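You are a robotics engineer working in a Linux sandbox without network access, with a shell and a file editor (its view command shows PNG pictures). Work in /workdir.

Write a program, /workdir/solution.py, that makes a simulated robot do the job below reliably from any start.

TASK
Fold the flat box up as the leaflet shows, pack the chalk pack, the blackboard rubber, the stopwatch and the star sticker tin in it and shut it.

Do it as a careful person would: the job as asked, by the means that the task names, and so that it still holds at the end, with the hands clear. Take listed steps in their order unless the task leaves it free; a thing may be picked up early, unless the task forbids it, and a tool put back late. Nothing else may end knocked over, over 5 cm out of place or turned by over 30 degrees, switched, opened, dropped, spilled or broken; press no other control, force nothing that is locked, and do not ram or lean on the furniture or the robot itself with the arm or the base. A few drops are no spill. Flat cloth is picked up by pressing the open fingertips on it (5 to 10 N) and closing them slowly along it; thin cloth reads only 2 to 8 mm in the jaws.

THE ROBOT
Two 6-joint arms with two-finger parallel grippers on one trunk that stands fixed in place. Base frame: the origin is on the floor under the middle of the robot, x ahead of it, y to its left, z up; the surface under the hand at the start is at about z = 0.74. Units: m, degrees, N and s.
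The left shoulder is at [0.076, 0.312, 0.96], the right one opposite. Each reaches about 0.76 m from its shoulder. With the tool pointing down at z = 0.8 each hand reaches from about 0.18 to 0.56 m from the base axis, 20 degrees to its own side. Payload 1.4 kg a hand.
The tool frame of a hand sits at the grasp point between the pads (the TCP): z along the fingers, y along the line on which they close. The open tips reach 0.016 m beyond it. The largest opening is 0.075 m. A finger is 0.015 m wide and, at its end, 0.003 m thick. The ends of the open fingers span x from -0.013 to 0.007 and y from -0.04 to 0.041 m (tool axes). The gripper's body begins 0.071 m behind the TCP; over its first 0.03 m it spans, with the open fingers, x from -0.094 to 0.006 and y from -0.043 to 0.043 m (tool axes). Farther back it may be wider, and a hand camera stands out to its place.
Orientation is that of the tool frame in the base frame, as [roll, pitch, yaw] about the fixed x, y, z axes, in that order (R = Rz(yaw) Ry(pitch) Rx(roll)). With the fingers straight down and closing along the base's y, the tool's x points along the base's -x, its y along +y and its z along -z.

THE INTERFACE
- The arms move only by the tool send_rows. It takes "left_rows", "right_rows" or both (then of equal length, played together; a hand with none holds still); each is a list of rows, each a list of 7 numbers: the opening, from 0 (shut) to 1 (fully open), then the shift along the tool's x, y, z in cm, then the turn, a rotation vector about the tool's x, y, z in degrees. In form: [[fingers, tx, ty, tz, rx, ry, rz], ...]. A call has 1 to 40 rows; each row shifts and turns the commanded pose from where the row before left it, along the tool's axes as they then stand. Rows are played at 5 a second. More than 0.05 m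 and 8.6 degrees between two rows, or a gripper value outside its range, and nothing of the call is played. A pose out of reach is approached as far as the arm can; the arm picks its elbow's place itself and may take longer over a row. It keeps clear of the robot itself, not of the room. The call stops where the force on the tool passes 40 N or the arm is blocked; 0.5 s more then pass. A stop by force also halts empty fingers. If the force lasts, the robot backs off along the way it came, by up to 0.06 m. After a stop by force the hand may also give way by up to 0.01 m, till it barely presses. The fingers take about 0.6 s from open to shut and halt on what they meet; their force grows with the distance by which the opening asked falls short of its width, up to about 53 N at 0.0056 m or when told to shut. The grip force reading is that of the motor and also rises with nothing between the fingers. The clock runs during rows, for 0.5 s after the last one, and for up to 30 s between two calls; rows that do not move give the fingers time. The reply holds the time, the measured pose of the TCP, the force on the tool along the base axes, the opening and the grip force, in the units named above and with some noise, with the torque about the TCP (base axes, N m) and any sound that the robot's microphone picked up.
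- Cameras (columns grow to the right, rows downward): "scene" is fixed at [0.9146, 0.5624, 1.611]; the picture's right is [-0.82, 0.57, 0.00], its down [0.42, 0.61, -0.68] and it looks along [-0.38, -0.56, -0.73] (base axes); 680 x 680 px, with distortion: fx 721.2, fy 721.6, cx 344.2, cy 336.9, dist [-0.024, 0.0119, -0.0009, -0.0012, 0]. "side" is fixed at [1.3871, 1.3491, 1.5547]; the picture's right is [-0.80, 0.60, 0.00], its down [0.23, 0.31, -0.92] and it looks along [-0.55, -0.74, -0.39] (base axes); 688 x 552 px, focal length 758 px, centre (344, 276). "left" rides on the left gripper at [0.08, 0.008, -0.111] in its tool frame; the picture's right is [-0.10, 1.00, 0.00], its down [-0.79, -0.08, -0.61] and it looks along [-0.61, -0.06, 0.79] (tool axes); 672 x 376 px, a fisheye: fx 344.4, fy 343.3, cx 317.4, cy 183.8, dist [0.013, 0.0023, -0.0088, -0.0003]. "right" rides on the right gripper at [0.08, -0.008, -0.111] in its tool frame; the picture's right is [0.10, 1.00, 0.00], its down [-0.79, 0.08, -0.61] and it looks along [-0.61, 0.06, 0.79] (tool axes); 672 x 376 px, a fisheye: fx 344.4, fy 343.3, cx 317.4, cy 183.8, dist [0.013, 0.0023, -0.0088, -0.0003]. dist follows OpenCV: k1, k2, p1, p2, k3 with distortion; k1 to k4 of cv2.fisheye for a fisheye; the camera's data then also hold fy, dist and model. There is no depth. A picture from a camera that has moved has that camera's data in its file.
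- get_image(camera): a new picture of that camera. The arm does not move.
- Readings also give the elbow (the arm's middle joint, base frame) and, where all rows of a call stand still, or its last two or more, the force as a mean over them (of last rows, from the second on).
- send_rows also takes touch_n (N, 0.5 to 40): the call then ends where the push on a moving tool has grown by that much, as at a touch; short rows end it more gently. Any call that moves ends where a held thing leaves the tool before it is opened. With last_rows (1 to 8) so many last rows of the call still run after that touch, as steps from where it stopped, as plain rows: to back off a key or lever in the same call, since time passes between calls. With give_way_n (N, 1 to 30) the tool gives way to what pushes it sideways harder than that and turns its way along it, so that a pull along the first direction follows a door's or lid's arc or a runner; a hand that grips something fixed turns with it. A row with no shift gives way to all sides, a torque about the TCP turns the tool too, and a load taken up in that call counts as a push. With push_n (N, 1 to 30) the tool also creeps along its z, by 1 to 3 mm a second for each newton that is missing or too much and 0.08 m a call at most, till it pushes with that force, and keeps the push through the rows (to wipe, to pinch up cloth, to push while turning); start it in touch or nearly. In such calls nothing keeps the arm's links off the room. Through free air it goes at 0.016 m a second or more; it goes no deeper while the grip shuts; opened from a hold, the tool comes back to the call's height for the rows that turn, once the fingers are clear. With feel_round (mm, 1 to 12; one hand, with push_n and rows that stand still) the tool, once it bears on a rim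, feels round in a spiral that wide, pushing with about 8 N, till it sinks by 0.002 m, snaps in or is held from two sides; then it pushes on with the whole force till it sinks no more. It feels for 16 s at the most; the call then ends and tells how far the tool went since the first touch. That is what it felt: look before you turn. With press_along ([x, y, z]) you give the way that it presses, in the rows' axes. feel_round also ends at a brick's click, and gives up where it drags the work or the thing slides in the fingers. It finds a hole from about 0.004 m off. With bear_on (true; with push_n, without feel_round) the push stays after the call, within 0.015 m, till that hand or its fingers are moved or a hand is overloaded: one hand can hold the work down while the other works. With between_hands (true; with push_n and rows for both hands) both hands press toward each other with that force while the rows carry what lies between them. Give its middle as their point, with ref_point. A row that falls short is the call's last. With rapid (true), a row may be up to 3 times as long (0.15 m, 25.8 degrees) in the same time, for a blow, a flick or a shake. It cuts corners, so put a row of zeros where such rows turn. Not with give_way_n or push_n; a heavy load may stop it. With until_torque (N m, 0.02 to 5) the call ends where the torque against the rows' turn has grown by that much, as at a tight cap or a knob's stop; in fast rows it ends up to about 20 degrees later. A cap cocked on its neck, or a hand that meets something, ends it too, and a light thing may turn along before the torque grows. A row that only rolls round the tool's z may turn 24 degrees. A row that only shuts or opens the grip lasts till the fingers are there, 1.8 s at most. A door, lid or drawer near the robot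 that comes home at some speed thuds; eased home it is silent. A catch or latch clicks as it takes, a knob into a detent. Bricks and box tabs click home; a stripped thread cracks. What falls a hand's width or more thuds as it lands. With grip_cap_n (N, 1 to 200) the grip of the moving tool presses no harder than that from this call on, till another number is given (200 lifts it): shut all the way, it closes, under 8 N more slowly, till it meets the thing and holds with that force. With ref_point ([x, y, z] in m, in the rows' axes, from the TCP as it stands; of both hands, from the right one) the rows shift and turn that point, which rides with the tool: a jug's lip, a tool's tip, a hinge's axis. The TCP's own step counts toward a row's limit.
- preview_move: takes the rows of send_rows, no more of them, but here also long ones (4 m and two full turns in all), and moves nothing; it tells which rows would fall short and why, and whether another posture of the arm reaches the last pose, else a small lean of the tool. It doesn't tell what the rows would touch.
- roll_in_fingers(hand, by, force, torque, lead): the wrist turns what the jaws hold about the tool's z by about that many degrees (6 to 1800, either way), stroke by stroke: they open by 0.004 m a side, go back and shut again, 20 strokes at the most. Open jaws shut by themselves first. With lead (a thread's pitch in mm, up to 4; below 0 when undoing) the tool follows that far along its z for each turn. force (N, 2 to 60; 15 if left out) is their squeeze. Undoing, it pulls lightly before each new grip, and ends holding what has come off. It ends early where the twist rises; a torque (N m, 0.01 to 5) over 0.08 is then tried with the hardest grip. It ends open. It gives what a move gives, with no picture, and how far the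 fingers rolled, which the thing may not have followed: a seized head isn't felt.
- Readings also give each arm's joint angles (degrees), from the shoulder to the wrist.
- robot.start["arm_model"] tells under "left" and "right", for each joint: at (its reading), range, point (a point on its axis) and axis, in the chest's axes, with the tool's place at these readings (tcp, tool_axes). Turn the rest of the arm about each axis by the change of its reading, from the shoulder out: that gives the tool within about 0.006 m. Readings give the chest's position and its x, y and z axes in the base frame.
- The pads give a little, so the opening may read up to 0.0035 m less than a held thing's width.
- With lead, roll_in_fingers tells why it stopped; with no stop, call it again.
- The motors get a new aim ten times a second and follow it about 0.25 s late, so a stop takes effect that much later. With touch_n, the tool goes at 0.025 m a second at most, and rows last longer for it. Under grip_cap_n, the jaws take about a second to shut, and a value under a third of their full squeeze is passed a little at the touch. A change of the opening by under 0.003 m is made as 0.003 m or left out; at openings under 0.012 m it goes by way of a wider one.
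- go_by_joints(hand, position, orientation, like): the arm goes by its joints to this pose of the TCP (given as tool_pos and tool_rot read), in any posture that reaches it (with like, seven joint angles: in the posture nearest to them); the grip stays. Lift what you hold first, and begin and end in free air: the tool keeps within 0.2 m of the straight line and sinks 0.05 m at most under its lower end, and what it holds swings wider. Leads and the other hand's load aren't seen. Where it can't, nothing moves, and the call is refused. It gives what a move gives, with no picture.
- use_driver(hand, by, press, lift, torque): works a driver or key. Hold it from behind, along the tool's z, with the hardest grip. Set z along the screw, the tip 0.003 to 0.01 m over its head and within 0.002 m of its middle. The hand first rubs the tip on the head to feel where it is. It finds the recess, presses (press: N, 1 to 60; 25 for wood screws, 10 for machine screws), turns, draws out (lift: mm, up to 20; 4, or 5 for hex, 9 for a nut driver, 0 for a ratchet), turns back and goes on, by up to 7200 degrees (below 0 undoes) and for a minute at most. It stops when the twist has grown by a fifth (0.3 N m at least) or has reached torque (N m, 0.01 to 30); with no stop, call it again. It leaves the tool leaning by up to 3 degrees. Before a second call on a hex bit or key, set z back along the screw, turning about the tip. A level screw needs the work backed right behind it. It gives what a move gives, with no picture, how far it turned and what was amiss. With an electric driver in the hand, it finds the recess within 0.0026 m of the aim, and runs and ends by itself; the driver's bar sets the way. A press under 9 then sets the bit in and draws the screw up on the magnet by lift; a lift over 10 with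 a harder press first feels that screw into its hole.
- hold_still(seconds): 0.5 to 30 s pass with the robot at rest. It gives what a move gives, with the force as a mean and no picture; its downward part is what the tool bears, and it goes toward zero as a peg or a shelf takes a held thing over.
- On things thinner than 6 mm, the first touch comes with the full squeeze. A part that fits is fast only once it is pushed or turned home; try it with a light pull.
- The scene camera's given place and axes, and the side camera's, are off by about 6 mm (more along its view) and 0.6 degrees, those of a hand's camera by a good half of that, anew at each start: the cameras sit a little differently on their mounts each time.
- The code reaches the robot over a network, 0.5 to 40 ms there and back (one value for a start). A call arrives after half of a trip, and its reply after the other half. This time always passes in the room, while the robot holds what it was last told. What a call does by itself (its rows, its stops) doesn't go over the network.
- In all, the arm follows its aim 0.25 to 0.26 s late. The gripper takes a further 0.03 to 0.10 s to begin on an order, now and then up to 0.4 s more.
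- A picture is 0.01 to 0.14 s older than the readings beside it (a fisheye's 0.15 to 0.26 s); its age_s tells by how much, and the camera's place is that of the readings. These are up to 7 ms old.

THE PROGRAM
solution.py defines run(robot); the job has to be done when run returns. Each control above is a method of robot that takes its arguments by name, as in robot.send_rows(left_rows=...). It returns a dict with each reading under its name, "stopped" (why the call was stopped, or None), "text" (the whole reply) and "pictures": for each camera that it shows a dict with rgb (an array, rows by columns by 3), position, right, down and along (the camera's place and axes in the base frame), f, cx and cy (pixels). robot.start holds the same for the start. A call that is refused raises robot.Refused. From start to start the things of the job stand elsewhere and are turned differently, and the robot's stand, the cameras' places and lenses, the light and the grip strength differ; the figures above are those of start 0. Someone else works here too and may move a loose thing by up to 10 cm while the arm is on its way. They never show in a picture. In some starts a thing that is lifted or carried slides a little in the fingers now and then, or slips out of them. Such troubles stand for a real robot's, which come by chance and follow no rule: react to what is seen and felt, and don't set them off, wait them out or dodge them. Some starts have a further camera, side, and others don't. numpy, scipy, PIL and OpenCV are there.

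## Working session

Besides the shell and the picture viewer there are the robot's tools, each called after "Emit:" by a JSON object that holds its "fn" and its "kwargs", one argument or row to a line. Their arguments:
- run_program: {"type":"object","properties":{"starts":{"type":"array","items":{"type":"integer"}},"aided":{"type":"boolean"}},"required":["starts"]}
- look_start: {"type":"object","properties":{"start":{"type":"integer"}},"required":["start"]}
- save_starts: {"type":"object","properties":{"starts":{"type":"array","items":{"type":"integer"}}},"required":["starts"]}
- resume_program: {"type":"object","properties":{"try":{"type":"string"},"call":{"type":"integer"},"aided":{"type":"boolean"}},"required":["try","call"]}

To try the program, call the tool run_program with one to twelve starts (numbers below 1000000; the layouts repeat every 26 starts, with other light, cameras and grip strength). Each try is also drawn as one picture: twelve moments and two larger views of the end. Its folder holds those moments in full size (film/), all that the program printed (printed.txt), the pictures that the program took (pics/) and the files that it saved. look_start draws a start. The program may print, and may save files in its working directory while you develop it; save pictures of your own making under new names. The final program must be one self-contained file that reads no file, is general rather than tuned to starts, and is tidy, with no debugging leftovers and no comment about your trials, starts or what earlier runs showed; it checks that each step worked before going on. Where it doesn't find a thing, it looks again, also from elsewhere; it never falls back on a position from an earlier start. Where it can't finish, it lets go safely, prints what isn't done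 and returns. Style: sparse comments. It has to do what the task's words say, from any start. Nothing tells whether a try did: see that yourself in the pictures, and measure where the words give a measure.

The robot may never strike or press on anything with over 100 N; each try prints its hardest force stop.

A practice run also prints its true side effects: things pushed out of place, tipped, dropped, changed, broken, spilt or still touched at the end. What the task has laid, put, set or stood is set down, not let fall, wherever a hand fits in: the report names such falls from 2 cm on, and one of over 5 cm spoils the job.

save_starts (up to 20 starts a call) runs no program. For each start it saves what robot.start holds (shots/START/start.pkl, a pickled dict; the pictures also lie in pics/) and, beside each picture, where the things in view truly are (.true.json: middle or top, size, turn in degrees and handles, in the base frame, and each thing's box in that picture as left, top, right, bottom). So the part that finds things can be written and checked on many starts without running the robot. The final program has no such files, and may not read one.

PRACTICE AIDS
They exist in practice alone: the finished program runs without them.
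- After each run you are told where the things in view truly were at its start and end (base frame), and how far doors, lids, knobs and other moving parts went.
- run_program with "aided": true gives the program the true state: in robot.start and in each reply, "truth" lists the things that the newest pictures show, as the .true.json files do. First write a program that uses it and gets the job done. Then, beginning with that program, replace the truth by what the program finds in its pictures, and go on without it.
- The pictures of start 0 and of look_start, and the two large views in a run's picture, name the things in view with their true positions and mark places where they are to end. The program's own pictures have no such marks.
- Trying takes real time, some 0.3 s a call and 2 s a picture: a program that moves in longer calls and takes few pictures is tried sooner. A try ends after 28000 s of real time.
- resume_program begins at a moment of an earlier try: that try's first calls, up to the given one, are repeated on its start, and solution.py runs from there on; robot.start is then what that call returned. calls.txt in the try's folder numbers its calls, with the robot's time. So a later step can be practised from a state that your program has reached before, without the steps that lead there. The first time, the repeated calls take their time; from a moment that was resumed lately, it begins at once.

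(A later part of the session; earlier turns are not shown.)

```bash
cd /workdir && cat pack.py
```

```text
# ---------------------------------------------------------------- the things to pack


def redness(view):
    """Near 0 for wood, card, the tray and all that is grey; green is below 0."""
    tint = view.soft @ [1, -2, 1] / (view.soft.sum(-1) + 15)
    return tint - np.median(tint)


def solid(mask):
    return 2.0 * ndimage.binary_fill_holes(cv2.morphologyEx(mask.astype(np.uint8), cv2.MORPH_CLOSE, np.ones((5, 5))))


def shows_red(view):
    return solid(redness(view) > 0.14)


def shows_green(view):
    return solid(redness(view) < -0.1)


def shows_white(view):
    least = view.soft.min(-1)
    bright = least > 1.5 * np.median(least[view.warm | is_blue(view.soft)])
    return solid(bright & (least > 0.68 * cv2.dilate(least, np.ones((13, 13)))))


def shows_tan(view):
    """Wood that is brighter than the tray, the table or the shadows beside it. Grey tells nothing."""
    tan, red = view.warm & (np.abs(redness(view)) < 0.12), np.log(view.soft[..., 0] + 10)
    known = 1.0 * (tan | is_blue(view.soft))
    usual = cv2.GaussianBlur(red * known, (0, 0), 14) / (cv2.GaussianBlur(known, (0, 0), 14) + 1e-6)
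    return np.where(known, tan * np.clip(1 + (red - usual) / 0.07, 0, 2), 1)


ITEMS = {
    'star sticker tin': Thing((50, 50, 19), shows_red, is_round=True),
    'stopwatch': Thing((50, 50, 18), shows_white, is_round=True, patch=(0.92, 18)),
    'blackboard rubber': Thing((90, 42, 21), shows_tan, patch=(1, 15)),
    'chalk pack': Thing((88, 48, 20), shows_green),
}
SLOTS = dict(zip(ITEMS, [(55, 35), (54, -27), (-37, 36), (-37, -28)]))
TRAY_FLOOR = 0.004
LEANS = np.array([-20, -10, 0, 10, 19, 28, 36, 44])
LIFT, STAND_OFF = 0.066 * Z, 0.068
PAD = np.array([-0.003, 0, 0.0075])


def crown_of(watch, view):
    """The stopwatch's hand points at its crown, which the fingers have to spare."""
    angles = np.arange(0, 360, 6)
    points = watch.origin + 0.018 * Z + np.array([heading(a) for a in angles])[:, None] * np.arange(7, 19)[:, None] * MM
    return angles[np.nan_to_num(sample(view.rgb[..., 1], view.project(points)).mean(1), nan=255).argmin()]


def riding(thing, old, new):
    turned = new.yaw - old.yaw
    return thing.at(new.origin + turn(Z, turned) @ (thing.origin - old.origin), thing.yaw + turned)


def reach_to(arm, thing):
    return np.hypot(*(thing.origin - [0.06, 0.3 * arm.side, 0])[:2])


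def working_places(blank):
    """The box as it will stand while it is folded."""
    def at(place, folds):
        return blank.at((*place[:2], TABLE), place[2]).folded(folds)

    sides = {'left side': 90, 'right side': 90}
    return [between(blank, at(SIDES_PLACE, {}), 0.6), at(SIDES_PLACE, {}), at(EARS_PLACE, sides), at(FRONT_PLACE, sides),
            at(FLAP_PLACES['left wing'], {name: 90 for name in LOCKED} | {'back': 40, 'lid': 5, 'left back ear': 90})]


def grasps(arm, thing, twists, play, obstacles):
    """For each lean, the grip across the thing that leaves most room, and that room."""
    cameras = [thing.yaw + twist + flip for twist in twists for flip in (0, 180)]
    aims = [Aim(thing.origin + (12.5 + 0.08 * abs(lean)) * MM * Z, attitude(camera, lean, camera), (thing.size[1] + play) * MM, at=PAD)
            for lean in LEANS for camera in cameras]
    room = margins(arm, [[aim, aim.but(LIFT), backed(aim, STAND_OFF * (play > 10))] for aim in aims], obstacles).reshape(len(LEANS), -1)
    return [aims[i * len(cameras) + k] for i, k in enumerate(room.argmax(1))], room.max(1)


def rim_grips(tray):
    grips = []
    for side, along, flip, lean in product(range(4), range(-80, 81, 40), (90, -90), (-15, 0, 15, 30, 42)):
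        spot = turn(Z, 90 * side) @ [tray.size[side % 2] / 2 - 2, along, TRAY_FLOOR / MM]
        camera = tray.yaw + 90 * side + flip
        grips.append(Aim(tray.point(spot), attitude(camera, lean, camera), 0.026, at=TIP + X * np.interp(lean, [-9, 9], [-0.007, 0.007])))
    return grips


class Packer(Lidder):
    def __init__(self, robot):
        super().__init__(robot)
        self.loose, self.packed, self.tray_home = {}, {}, None

    def floor_under(self, p):
        if (np.abs(self.box.local(p)[:2]) < [100, 85]).all():
            return TABLE + 0.003
        return TABLE + TRAY_FLOOR * (self.tray.distance(p * [1, 1, 0] + (TABLE + 0.006) * Z) == 0)

    def spot(self, name, view, near, *radii):
        """The item as the view shows it, if it does; the nearer to where it is expected, the less is asked."""
        guess = ITEMS[name].at([*near.origin[:2], TABLE + TRAY_FLOOR], near.yaw)
        for radius in radii:
            thing, score = guess.found([view], radius)
            self.note(name, score)
            if score > min(0.38 + 0.7 * radius, 0.52) and self.table.support(thing.origin) > -0.03:
                yaw = crown_of(thing, view) if name == 'stopwatch' else thing.yaw
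                return thing.at([*thing.origin[:2], self.floor_under(thing.origin)], yaw)
        return None

    def take_stock(self, wanted):
        """Find the tray and what is still to be packed; look from elsewhere till the wanted item is among it."""
        self.stand_aside(self.tray.outline())
        view = self.scene_view()
        self.tray = self.tray.found([view], 0.2, 40)[0]
        spotted = {name: self.spot(name, view, self.tray, 0.11, 0.3) for name in ITEMS if name not in self.packed}
        self.loose = {name: thing for name, thing in spotted.items() if thing and (name != wanted or self.goes[name] % 4 < 3)}
        for attempt in range(6 * bool(wanted)):
            if wanted in self.loose:
                return
            arm, near = self.arms[attempt % 2], (self.tray, self.box)[attempt // 2 % 2]
            with suppress(Again):
                for aim in self.viewpoints(arm, self.tray.at(near.origin, near.yaw).outline())[:1]:
                    self.go({arm: aim})
                    thing = self.spot(wanted, self.hand_view(arm), near, 0.11, 0.22)
                    self.loose.update({wanted: thing} if thing else {})
        if wanted and wanted not in self.loose:
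            self.goes[wanted] = 0
            raise Again(f'the {wanted} is not to be seen')

    def slot(self, name):
        return ITEMS[name].at(self.box.point((*SLOTS[name], 3)), self.box.yaw)

    def puts(self, arm, name):
        twists = range(0, 180, 20) if ITEMS[name].is_round else [0]
        return grasps(arm, self.slot(name), twists, 7, [Grown(thing, -0.008) for thing in [self.box, *self.packed.values()]])

    def picks(self, arm, name, loose):
        twists = range(-40, 41, 20) if name == 'stopwatch' else range(0, 180, 20) if ITEMS[name].is_round else [0]
        others = [thing for other, thing in {**loose, **self.packed}.items() if other != name]
        return grasps(arm, loose[name], twists, 20, [self.table] + [Grown(thing, -0.008) for thing in [self.box, *others]])

    def transfer(self, name, loose, puts):
        """The best way to take the item to its slot: its room, the arm, the grip and the put."""
        options = []
        for arm, (ends, end_room) in puts.items():
            starts, room = self.picks(arm, name, loose)
            room = np.min([room, end_room, np.interp(LEANS, [28, 36, 44], [1, 0.004, 0])], 0)
            i = np.argmax(np.minimum(room, 0.02) - 2e-4 * np.abs(LEANS))
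            options.append((room[i], arm, starts[i], ends[i]))
        return max(options, key=lambda option: option[0])

    def tray_path(self, goal):
        """The best way to slide the tray to the goal by its rim: its room, the arm and the path."""
        stages = [between(self.tray, goal, t) for t in np.linspace(0, 1, 5)]
        grips, options = rim_grips(self.tray), []
        for arm in self.arms:
            ends = np.array([[inverse(arm.side, aim.tcp, aim.R)[1] for aim in (grip, carried(grip, self.tray, goal))] for grip in grips])
            own = [grips[i] for i in np.argsort(-ends.min(1))[:30]]
            paths = [[carried(grip, self.tray, stage) for stage in stages] for grip in own]
            room = margins(arm, [path + [path[0].but(0.04 * Z), path[-1].but(0.04 * Z)] for path in paths], [self.box, self.table])
            room = np.min([room] + [Sweep(arm, own).gap_from(thing) + 0.006 for thing in self.loose.values()], 0)
            i = np.argmax(np.minimum(room, 0.02) - [2e-4 * lean_of(grip) for grip in own])
            options.append((room[i], arm, paths[i]))
        return max(options, key=lambda option: option[0])

    def tray_fits(self, goal, gap=0.025):
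        stages = [between(self.tray, goal, t) for t in (0, 0.25, 0.5, 0.75, 1)]
        gaps = [tray_gap(stage, edge_points(self.box)) for stage in stages]
        return (self.table.support(goal.origin) > 0.075 and self.table.distance(goal.outline()).min() > 0.01
                and goal.outline()[:, 0].min() > 0.18 and gaps[-1] > gap and min(gaps) > min(gaps[0] - 0.004, 0.6 * gap))

    def tray_goals(self, near):
        """Places for the tray ever farther from a given one, each with a measure of how far."""
        for effort in np.linspace(0, 1.7, 3000) ** (1 / 3):
            x, y, turned = unit(self.chance.normal(size=3)) * effort * [0.25, 0.25, 110]
            yield effort, near.at(near.origin + [x, y, 0], near.yaw + turned)

    def handier_tray(self, wanted):
        """A place for the tray from which the wanted item, and as many others as may be, can be packed."""
        names = sorted(self.loose, key=lambda name: name != wanted)
        puts = {name: {arm: self.puts(arm, name) for arm in self.arms} for name in names}
        puts = {name: {arm: put for arm, put in own.items() if put[1].max() > 0} for name, own in puts.items()}
        best, tried = (-np.inf, None), 0
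        for effort, goal in self.tray_goals(self.tray):
            loose = {name: riding(thing, self.tray, goal) for name, thing in self.loose.items()}
            if best[0] > 0.014 * len(names) - 0.01 * effort or tried > 120:
                break
            if min(max(reach_to(arm, thing) for thing in loose.values()) for arm in self.arms) < 0.59 and self.tray_fits(goal):
                tried += 1
                rooms = np.array([self.transfer(name, loose, puts[name])[0] if puts[name] else -1 for name in names])
                score = np.clip(rooms, -0.004, 0.014).sum() + 3 * min(rooms[0] - 0.006, 0) - 0.01 * effort
                if score > best[0]:
                    best = max(best, (score + 3 * min(self.tray_path(goal)[0] - 0.008, 0), goal if effort else None), key=lambda b: b[0])
        return best[1]

    def tray_aside(self):
        """A place for the tray, if it stands where the box is to be folded."""
        needed = np.concatenate([edge_points(box) for box in working_places(self.box)])
        if tray_gap(self.tray, needed) < 0.012:
            goals = ((effort, goal) for effort, goal in self.tray_goals(self.tray) if tray_gap(goal, needed) > 0.035 and self.tray_fits(goal))
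            handy = sorted(islice(goals, 150), key=lambda option: option[0] + 12 * max(reach_to(self.left, option[1]) - 0.5, 0))
            return max((goal for _, goal in handy[:25]), key=lambda goal: min(self.tray_path(goal)[0], 0.01), default=None)

    def tray_back(self):
        """The next place for the tray on its way home, unless it is there."""
        def astray(tray):
            return np.hypot(np.linalg.norm(tray.origin - self.tray_home.origin), 0.002 * wrap(tray.yaw - self.tray_home.yaw))

        if astray(self.tray) < 0.026:
            self.tray_home = None
            return None
        return next((goal for _, goal in self.tray_goals(self.tray_home) if astray(goal) < 0.8 * astray(self.tray)
                     and self.tray_fits(goal, 0.006) and self.tray_path(goal)[0] > 0.002), None)

    def slide_tray(self, goal):
        room, arm, path = self.tray_path(goal)
        self.note('tray', room, *(goal.origin - self.tray.origin)[:2], (goal.yaw - self.tray.yaw) / 1000)
        self.go({arm: path[0].but(0.04 * Z)}, *self.loose.values())
        before, self.tray = self.tray, self.tray.found([self.scene_view(), self.hand_view(arm)], 0.12, 40 if self.tray_home else 90)[0]
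        if np.linalg.norm(before.outline() - self.tray.outline(), axis=1).max() > 0.012 or room < -0.008:
            raise Again('the tray is not to be had this way')
        self.tray_home = self.tray_home or self.tray
        grip = carried(path[0], before, self.tray).but(force=-3 * Z)
        arm.move(slack(grip).but(0.02 * Z))
        arm.move(slack(grip), step=0.003, persist=1)
        take(arm, grip)
        path = [carried(grip.but(width=0), self.tray, between(self.tray, goal, t)) for t in np.linspace(0, 1, 9)]
        self.tray = goal
        arm.follow(*path, path[-1], path[-1], step=0.012, degrees=4, most=6)
        arm.relax()
        arm.aim = arm.aim.but(p=arm.tip(arm.aim.at))
        let_go(arm, 24, 0.05)

    def holds(self, arm, name):
        return arm.width > 0.7 * ITEMS[name].size[1] * MM

    def pick_up(self, arm, name, pick):
        """Check with the hand's camera that the item is still there, and close gently on it."""
        before, view = self.loose[name], self.hand_view(arm)
        thing = self.spot(name, view, before, 0.03)
        turned = 0 if before.is_round or not thing else wrap(thing.yaw - before.yaw, 180)
        if not thing or np.linalg.norm(thing.origin - before.origin) > 0.025 or abs(turned) > 15:
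            raise Again(f'the {name} has moved')
        pick = carried(pick, before, thing.at(thing.origin, before.yaw + turned))
        arm.move(backed(pick, 0.045))
        arm.move(pick, pick, step=0.012)
        arm.settle()
        if arm.tip(PAD)[2] > pick.p[2] + 0.006:
            raise Again('the fingers have landed on something')
        # A hand that is higher than it reads has also seen the item too near: feel for the floor and correct both.
        arm.move(pick.but(-0.01 * Z), step=0.004)
        ray, too_high = thing.point(thing.size * Z) - view.pose[0], np.clip(pick.p[2] - 0.003 - arm.tip(PAD)[2], 0, 0.008)
        self.note('high', too_high)
        arm.move(pick.but(ray * too_high / -ray[2]))
        arm.settle()
        arm.move(*widths(arm.aim, *[0] * 8), grip_cap_n=12)
        if not self.holds(arm, name):
            raise Again('the fingers are empty')
        arm.load = (thing.outline() - pick.tcp) @ pick.R
        return arm.aim

    def carry_low(self, arm, goal, others):
        """Keep the load just clear of the walls and over the table, in case it slips."""
        start, line = arm.aim, joint_line(arm, arm.aim, goal)
        shares, aside = np.linspace(0, 1, len(line)), unit(np.cross(goal.p - start.p, Z))
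        other = Sweep(self.other(arm), [self.other(arm).aim])
        for up, out, late in product((0, 0.025, 0.06, 0.1), (0, 0.03, -0.03, 0.07, -0.07, 0.11, -0.11), (1, 2, 0.6)):
            path = [goal.but(p=start.p + (goal.p - start.p) * t + (up * Z + out * aside) * np.sin(np.pi * t ** late), R=aim.R)
                    for t, aim in zip(shares, line)]
            room = margins(arm, [[aim] for aim in path], [self.box, *self.around, *others], other)
            if room.min() > min(0.012, room[0] - 0.003, room[-1] - 0.003):
                return arm.move(*path, step=0.03)
        self.go({arm: goal}, *others)

    def set_down(self, arm, put, may_rest_high=False):
        held = put.but(width=0)
        arm.move(held.but(0.015 * Z), step=0.015)
        arm.move(held, held.but(force=-2 * Z), step=0.006)
        if arm.tip(PAD)[2] > put.p[2] + 0.014 and not may_rest_high:
            raise Again('something is in the way')
        width = arm.width / MM
        arm.load = arm.load[:0]
        arm.move(*widths(held, width - 2, width + 4, *[width + 9] * 3), put.but(0.025 * Z, width=(width + 9) * MM), step=0.012)
        arm.move(arm.aim.but(p=put.p + LIFT), grip_cap_n=200)
        return width

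    def pack_item(self, name):
        puts = {arm: self.puts(arm, name) for arm in self.arms}
        yield np.sort(puts[self.left if self.tray.origin[1] > -0.1 else self.right][1])[-3]
        self.take_stock(name)
        room, arm, pick, put = self.transfer(name, self.loose, puts)
        if room < 0.005 and self.floor_under(self.loose[name].origin) == TABLE + TRAY_FLOOR and self.goes['tray'] < 4:
            self.goes['tray'] += 1
            goal = self.handier_tray(name)
            if goal:
                return self.slide_tray(goal)
        self.goes[name] += 1
        if room < -0.008:
            raise Again(f'no room to take the {name}')
        self.note(name, room, lean_of(pick) / 1000)
        others = [self.loose[other] for other in self.loose if other != name]
        self.go({arm: backed(pick, STAND_OFF), self.other(arm): parking(self.other(arm))[0]}, *self.loose.values())
        pick = self.pick_up(arm, name, pick)
        try:
            arm.move(pick.but(0.02 * Z), pick.but(LIFT), step=0.012)
            self.carry_low(arm, put.but(LIFT, width=0), others)
            self.confirm({arm: arm.aim}, *others)
            if self.set_down(arm, put) > 0.7 * ITEMS[name].size[1]:
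                self.packed[name] = self.slot(name)
        except Again:
            if len(arm.load) and self.holds(arm, name):
                arm.move(arm.aim.but(p=[*arm.aim.p[:2], max(arm.aim.p[2], pick.p[2] + LIFT[2])]), persist=1)
                self.carry_low(arm, pick.but(LIFT), others)
                self.set_down(arm, pick, may_rest_high=True)
            raise
        finally:
            arm.load = arm.load[:0]

    def shift_tray(self, next_place):
        for _ in range(6):
            try:
                self.take_stock(None)
                goal = next_place()
                if not goal:
                    return
                self.slide_tray(goal)
            except Again as reason:
                self.note(reason)
                self.free_hands()

    def prepare(self):
        self.survey()
        self.shift_tray(self.tray_aside)

    def pack(self):
        for name in ITEMS:
            self.achieve(f'packing the {name}', lambda: self.pack_item(name), lambda _: name in self.packed, LAST_PLACE, 10)
        self.kept_free = self.tray_home and Grown(self.tray_home, 0.012)

    def withdraw(self):
        with suppress(GiveUp, Again):
            self.free_hands()
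            if self.tray_home:
                self.shift_tray(self.tray_back)
        with suppress(Again):
            self.go({arm: parking(arm)[0] for arm in self.arms})
```

```bash
cd /workdir && cat plan.py && ls runs | tail -12 && ls runs/$(ls runs | tail -1)
```

```text
# ---------------------------------------------------------------- the box

TABLE = 0.74


def _panels():
    panels = {
        'base': (None, None, 0, (-101.5, 101.5, -86.5, 86.5)),
        'front': ('base', -Y, 86.5, (-101.5, 101.5, -135.6, -86.5)),
        'top': ('front', -Y, 135.6, (-98.5, 98.5, -142.4, -135.6)),
        'inner': ('top', -Y, 142.4, (-98.5, 98.5, -190.5, -142.4)),
        'back': ('base', Y, 86.5, (-101.5, 101.5, 86.5, 136.1)),
        'lid': ('back', Y, 136.1, (-97.5, 97.5, 136.1, 298.5)),
        'tuck': ('lid', Y, 298.5, (-92, 92, 298.5, 338.5)),
    }
    for s, side in ((-1, 'left'), (1, 'right')):
        def span(a, b):
            return tuple(sorted((s * a, s * b)))
        panels[f'{side} side'] = ('base', s * X, 101.5, span(101.5, 150.8) + (-83.2, 83.2))
        panels[f'{side} front ear'] = (f'{side} side', -Y, 83.2, span(104.5, 150) + (-142, -83.2))
        panels[f'{side} back ear'] = (f'{side} side', Y, 83.2, span(104.5, 150) + (83.2, 138))
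        panels[f'{side} wing'] = ('lid', s * X, 97.5, span(97.5, 137.8) + (150, 285))
    return panels


PANELS = _panels()  # parent, way out from the crease, the crease's distance, extent in the flat blank (mm)
MID = 1.4


class Box:
    """The blank's pose and its folds. Points are given in mm as they lie in the flat blank.

    The front wall's narrow top is taken to be folded as far as the inner wall.
    """

    def __init__(self, origin, yaw, angles=None):
        self.origin, self.yaw = np.array(origin, float), yaw
        self.angles = dict(angles or dict.fromkeys(PANELS, 0.0))
        self.R = turn(Z, yaw)
        self.frames = {'base': (self.R, self.origin)}

    def at(self, origin, yaw):
        return Box(origin, yaw, self.angles)

    def folded(self, angles):
        return Box(self.origin, self.yaw, {**self.angles, **angles})

    def resting_on(self, name):
        """The box tipped over so that this panel lies where it lay in the flat blank."""
        R, t = self.frame(name)
        box = self.folded({})
        box.frames['base'] = self.R @ R.T @ self.R, self.origin + self.R @ R.T @ (self.origin - t)
        return box

    def frame(self, name):
        if name not in self.frames:
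            parent, out, distance, _ = PANELS[name]
            R, t = self.frame(parent)
            crease = (out * distance + MID * Z) * MM
            fold = turn(np.cross(out, Z), self.angles['inner' if name == 'top' else name])
            self.frames[name] = R @ fold, t + R @ (crease - fold @ crease)
        return self.frames[name]

    def point(self, p, name='base'):
        R, t = self.frame(name)
        return t + np.asarray(p, float) @ R.T * MM

    def local(self, p, name='base'):
        R, t = self.frame(name)
        return (p - t) @ R / MM

    def aim(self, p, R, width=0, force=(0, 0, 0), name='base', at=TIP):
        axes = self.frame(name)[0]
        return Aim(self.point(p, name), axes @ R, width * MM, axes @ np.asarray(force, float), at)

    def distance(self, points, skip=()):
        nearest = np.full(points.shape[:-1], 1e3)
        for name, (_, _, _, (x0, x1, y0, y1)) in PANELS.items():
            if name not in skip and self.frame(name)[0][2, 2] < 0.99:
                p = self.local(points, name)
                nearest = np.minimum(nearest, np.linalg.norm(p - np.clip(p, [x0, y0, 0], [x1, y1, 3]), axis=-1))
        return nearest * MM


# ---------------------------------------------------------------- room to move

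FINGER_BALLS = np.array([[0, 2, 9, 5], [-14, 3, -3, 5], [0, 3, -5, 6], [-27, 5, -16, 7], [-6, 6, -20, 11], [-43, 8, -30, 10],
                         [-12, 12, -40, 14], [-38, 12, -46, 14], [-60, 11, -45, 12], [-76, 11, -58, 16],
                         [-90, 18, -59, 8], [-2, 19, -54, 9]]) * MM
HAND_BALLS = np.array([[-72, 22, -78, 25], [-72, -22, -78, 25], [-18, 22, -78, 25], [-18, -22, -78, 25], [-92, 31, -72, 10],
                       [-92, -31, -72, 10], [-44, 0, -120, 33], [88, 0, -121, 18], [40, 0, -117, 12], [-44, 0, -166, 37]]) * MM
LINK_BALLS = {3: np.array([[83, 7, 63, 44], [53, 2, 60, 45], [7, -3, 3, 57], [80, -18, 77, 25]]) * MM,
              2: np.array([[-7, -7, -5, 62], [42, -42, 42, 51], [140, -7, 22, 36], [224, 1, 11, 54]]) * MM,
              1: np.array([[83, -15, -6, 58]]) * MM}
RADII = np.concatenate([FINGER_BALLS, FINGER_BALLS, HAND_BALLS, *LINK_BALLS.values()])[:, 3]
FINGERS, BEHIND_FINGERS, PALM, HAND = slice(0, 24), slice(24, None), slice(24, 38), slice(0, 38)
ABOVE_PADS = [*range(5, 12), *range(17, 34)]


def arm_balls(side, q, width):
    p, R, joints, axes = forward(side, q)
    finger = FINGER_BALLS[:, :3] + width[..., None, None] / 2 * Y
    hand = np.concatenate([finger, finger * [1, -1, 1], HAND_BALLS[:, :3] + 0 * p[..., None, :]], -2)
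    balls, across = [p[..., None, :] + hand @ np.swapaxes(R, -1, -2)], axes[..., 1, :]
    for j, link in LINK_BALLS.items():
        along = unit(joints[..., j + 1, :] - joints[..., j, :])
        balls.append(joints[..., [j], :] + link[:, :3] @ np.stack([along, side * across, np.cross(along, across)], -2))
    return np.concatenate(balls, -2)


class Sweep:
    """An arm at many aims, as balls. The robot guards itself by the commanded pose, so that one is kept too."""

    def __init__(self, arm, aims):
        p, tcp, R, width, force = (np.array([getattr(aim, name) for aim in aims])
                                   for name in ('p', 'tcp', 'R', 'width', 'force'))
        q, margin = inverse(arm.side, tcp, R)
        commanded = arm.motor_joints(q) + push_torques(arm.side, q, p, force) / STIFFNESS
        self.balls, self.commanded = arm_balls(arm.side, q, width), arm_balls(arm.side, commanded, width)
        self.load = tcp[:, None] + arm.load @ np.swapaxes(R, 1, 2)
        x, y, z = np.moveaxis(self.commanded[:, :-3], -1, 0)
        beam = np.hypot(np.maximum(x - 0.164, 0), np.maximum(z - 0.852, 0))
        post = np.hypot(np.maximum(np.hypot(x - 0.063, np.abs(y) - 0.298) - 0.056, 0), np.maximum(z - 1.02, 0))
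        body = (np.minimum(beam, post) - RADII[:-3]).min(-1) - 0.005
        table = (self.balls[..., 2] - RADII)[:, BEHIND_FINGERS].min(-1) - TABLE
        limits = np.degrees(np.minimum(commanded - LOW, HIGH - commanded).min(-1))
        joints = np.min([margin + 8, limits, 152 - np.degrees(commanded[:, 2])], 0) * 0.002
        self.room = np.min([body, table, joints, (self.balls[..., 1] - RADII).min(-1) - arm.wall], 0)

    def gap_to(self, other):
        gap = np.inf
        for ours, others in ((self.balls, other.balls), (self.commanded, other.commanded)):
            ours = ours.astype(np.float32)
            own_squares = (ours ** 2).sum(-1)[..., None]
            for theirs in others.astype(np.float32):
                squares = own_squares + (theirs ** 2).sum(-1) - 2 * ours @ theirs.T
                gap = np.minimum(gap, ((np.sqrt(np.abs(squares)) - RADII.astype(np.float32)).min(-1) - RADII).min(-1))
        return gap

    def gap_from(self, obstacle, part=HAND, **options):
        gaps = obstacle.distance(np.concatenate([self.balls[:, part], self.load], 1), **options)
        return (gaps - np.r_[RADII[part], np.zeros(self.load.shape[1])]).min(-1)


class Grown:
    def __init__(self, thing, by):
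        self.thing, self.by = thing, by

    def distance(self, points):
        return self.thing.distance(points) - self.by


def joint_line(arm, start, goal):
    q0, q1 = (inverse(arm.side, aim.tcp, aim.R)[0] for aim in (start, goal))
    n = int(np.degrees(np.abs(q1 - q0) * [1.4, 1.4, 1.4, 1, 1, 1]).max() / 7) + 1
    p, R = forward(arm.side, q0 + (q1 - q0) * np.linspace(0, 1, n + 1)[:, None])[:2]
    return [Aim(*pose, goal.width, at=np.zeros(3)) for pose in zip(p, R)]


def parking(arm):
    base = np.array([0.06, 0.3 * arm.side, 0])
    turns = -arm.side * np.array([-25, 5, 35, 60])
    return [Aim(np.maximum(base + reach * heading(a), [0, arm.wall + 0.115, 0.93]), attitude(a + 180, 20, a + 180), arm.aim.width)
            for a, reach in zip(turns, (0.31, 0.31, 0.33, 0.38))]


def shortfall(room, tight_start, tight_end):
    """How far a path comes too near to things, allowing for ends that are meant to be near them."""
    need, ramp = np.full(len(room), 0.015), 0.003 * np.arange(len(room)) - 0.004
    if tight_start:
        need = np.minimum(need, room[0] + ramp)
    if tight_end:
        need = np.minimum(need, room[-1] + ramp[::-1])
    return max(0, (need - room).max())


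def air_around(sweep, obstacles, berth=0):
    return np.min([sweep.room + 0.007 - berth / 2, sweep.balls[:, FINGERS, 2].min(-1) - TABLE - 0.02]
                  + [sweep.gap_from(thing) for thing in obstacles], 0)


def detours(arm, ends, obstacles, chance):
    """Some free poses not far from the ends of a way."""
    q = chance.choice([inverse(arm.side, aim.tcp, aim.R)[0] for aim in ends], 200) + chance.normal(0, 0.25, (200, 6))
    aims = [Aim(p, R, arm.aim.width, at=np.zeros(3)) for p, R in zip(*forward(arm.side, q)[:2])]
    return [aim for aim, room in zip(aims, air_around(Sweep(arm, aims), obstacles)) if room > 0.025][:8]


def travel(bot, goals, obstacles, berth, chance=None):
    """Take one or both hands to their goals through free air; the other one steps aside if it has to."""
    arms = bot.left, bot.right
    stops = [[arm.aim, goals.get(arm, arm.aim)] + parking(arm) for arm in arms]
    for arm, own in zip(arms, stops):
        own += [aim.but(Z * (0.93 - aim.p[2])) for aim in own[:2] if aim.p[2] < 0.9]
        if chance:
            own += detours(arm, own[:2], obstacles, chance)
        if arm.busy:
            del own[1:]
    still = [[Sweep(arm, [aim]) for aim in own] for arm, own in zip(arms, stops)]
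    lines = {}

    def cost(k, a, b, other):
        if (k, a, b) not in lines:
            line = joint_line(arms[k], stops[k][a], stops[k][b])
            sweep = Sweep(arms[k], line)
            lines[k, a, b] = line, sweep, air_around(sweep, obstacles, berth)
        line, sweep, room = lines[k, a, b]
        gap = sweep.gap_to(still[1 - k][other]) - berth
        begins = a == 0 and (other == 0 or other == 1 and arms[1 - k] not in goals)
        ends = b == 1 and (arms[1 - k].busy or other == 1 and arms[1 - k] in goals)
        return 4 + len(line) + (chance.uniform(0, 10) if chance else 0) + 1e4 * max(shortfall(room, a < 2, b < 2), shortfall(gap, begins, ends))

    queue, seen = [(0, (0, 0), [])], set()
    while queue:
        total, state, legs = heapq.heappop(queue)
        if total > 220:
            return False
        if all(at == 1 or arm not in goals for arm, at in zip(arms, state)):
            break
        if state not in seen:
            seen.add(state)
            for k in (0, 1):
                for b in range(1, len(stops[k])):
                    after = (b, state[1]) if k == 0 else (state[0], b)
                    if after not in seen:
                        heapq.heappush(queue, (total + cost(k, state[k], b, state[1 - k]), after, legs + [(k, state[k], b)]))
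    for k, a, b in legs:
        line = lines[k, a, b][0]
        try:
            arms[k].move(*line[1:], step=0.045, degrees=8)
        except Short:
            reached = np.argmin([np.linalg.norm(aim.p - arms[k].aim.tcp) for aim in line])
            arms[k].move(*line[reached::-1][1:] or line[:1], step=0.045, degrees=8)
            raise
        arms[k].aim = stops[k][b].but(force=np.zeros(3))
    return True
098_start99
099_start99
100_start99
101_start99
102_start100
102_start101
102_start104
102_start109
102_start53
102_start93
102_start96
102_start99
calls.txt
film
film.png
log.pkl
moves.txt
pics
printed.txt
solution.py
state.pkl
```

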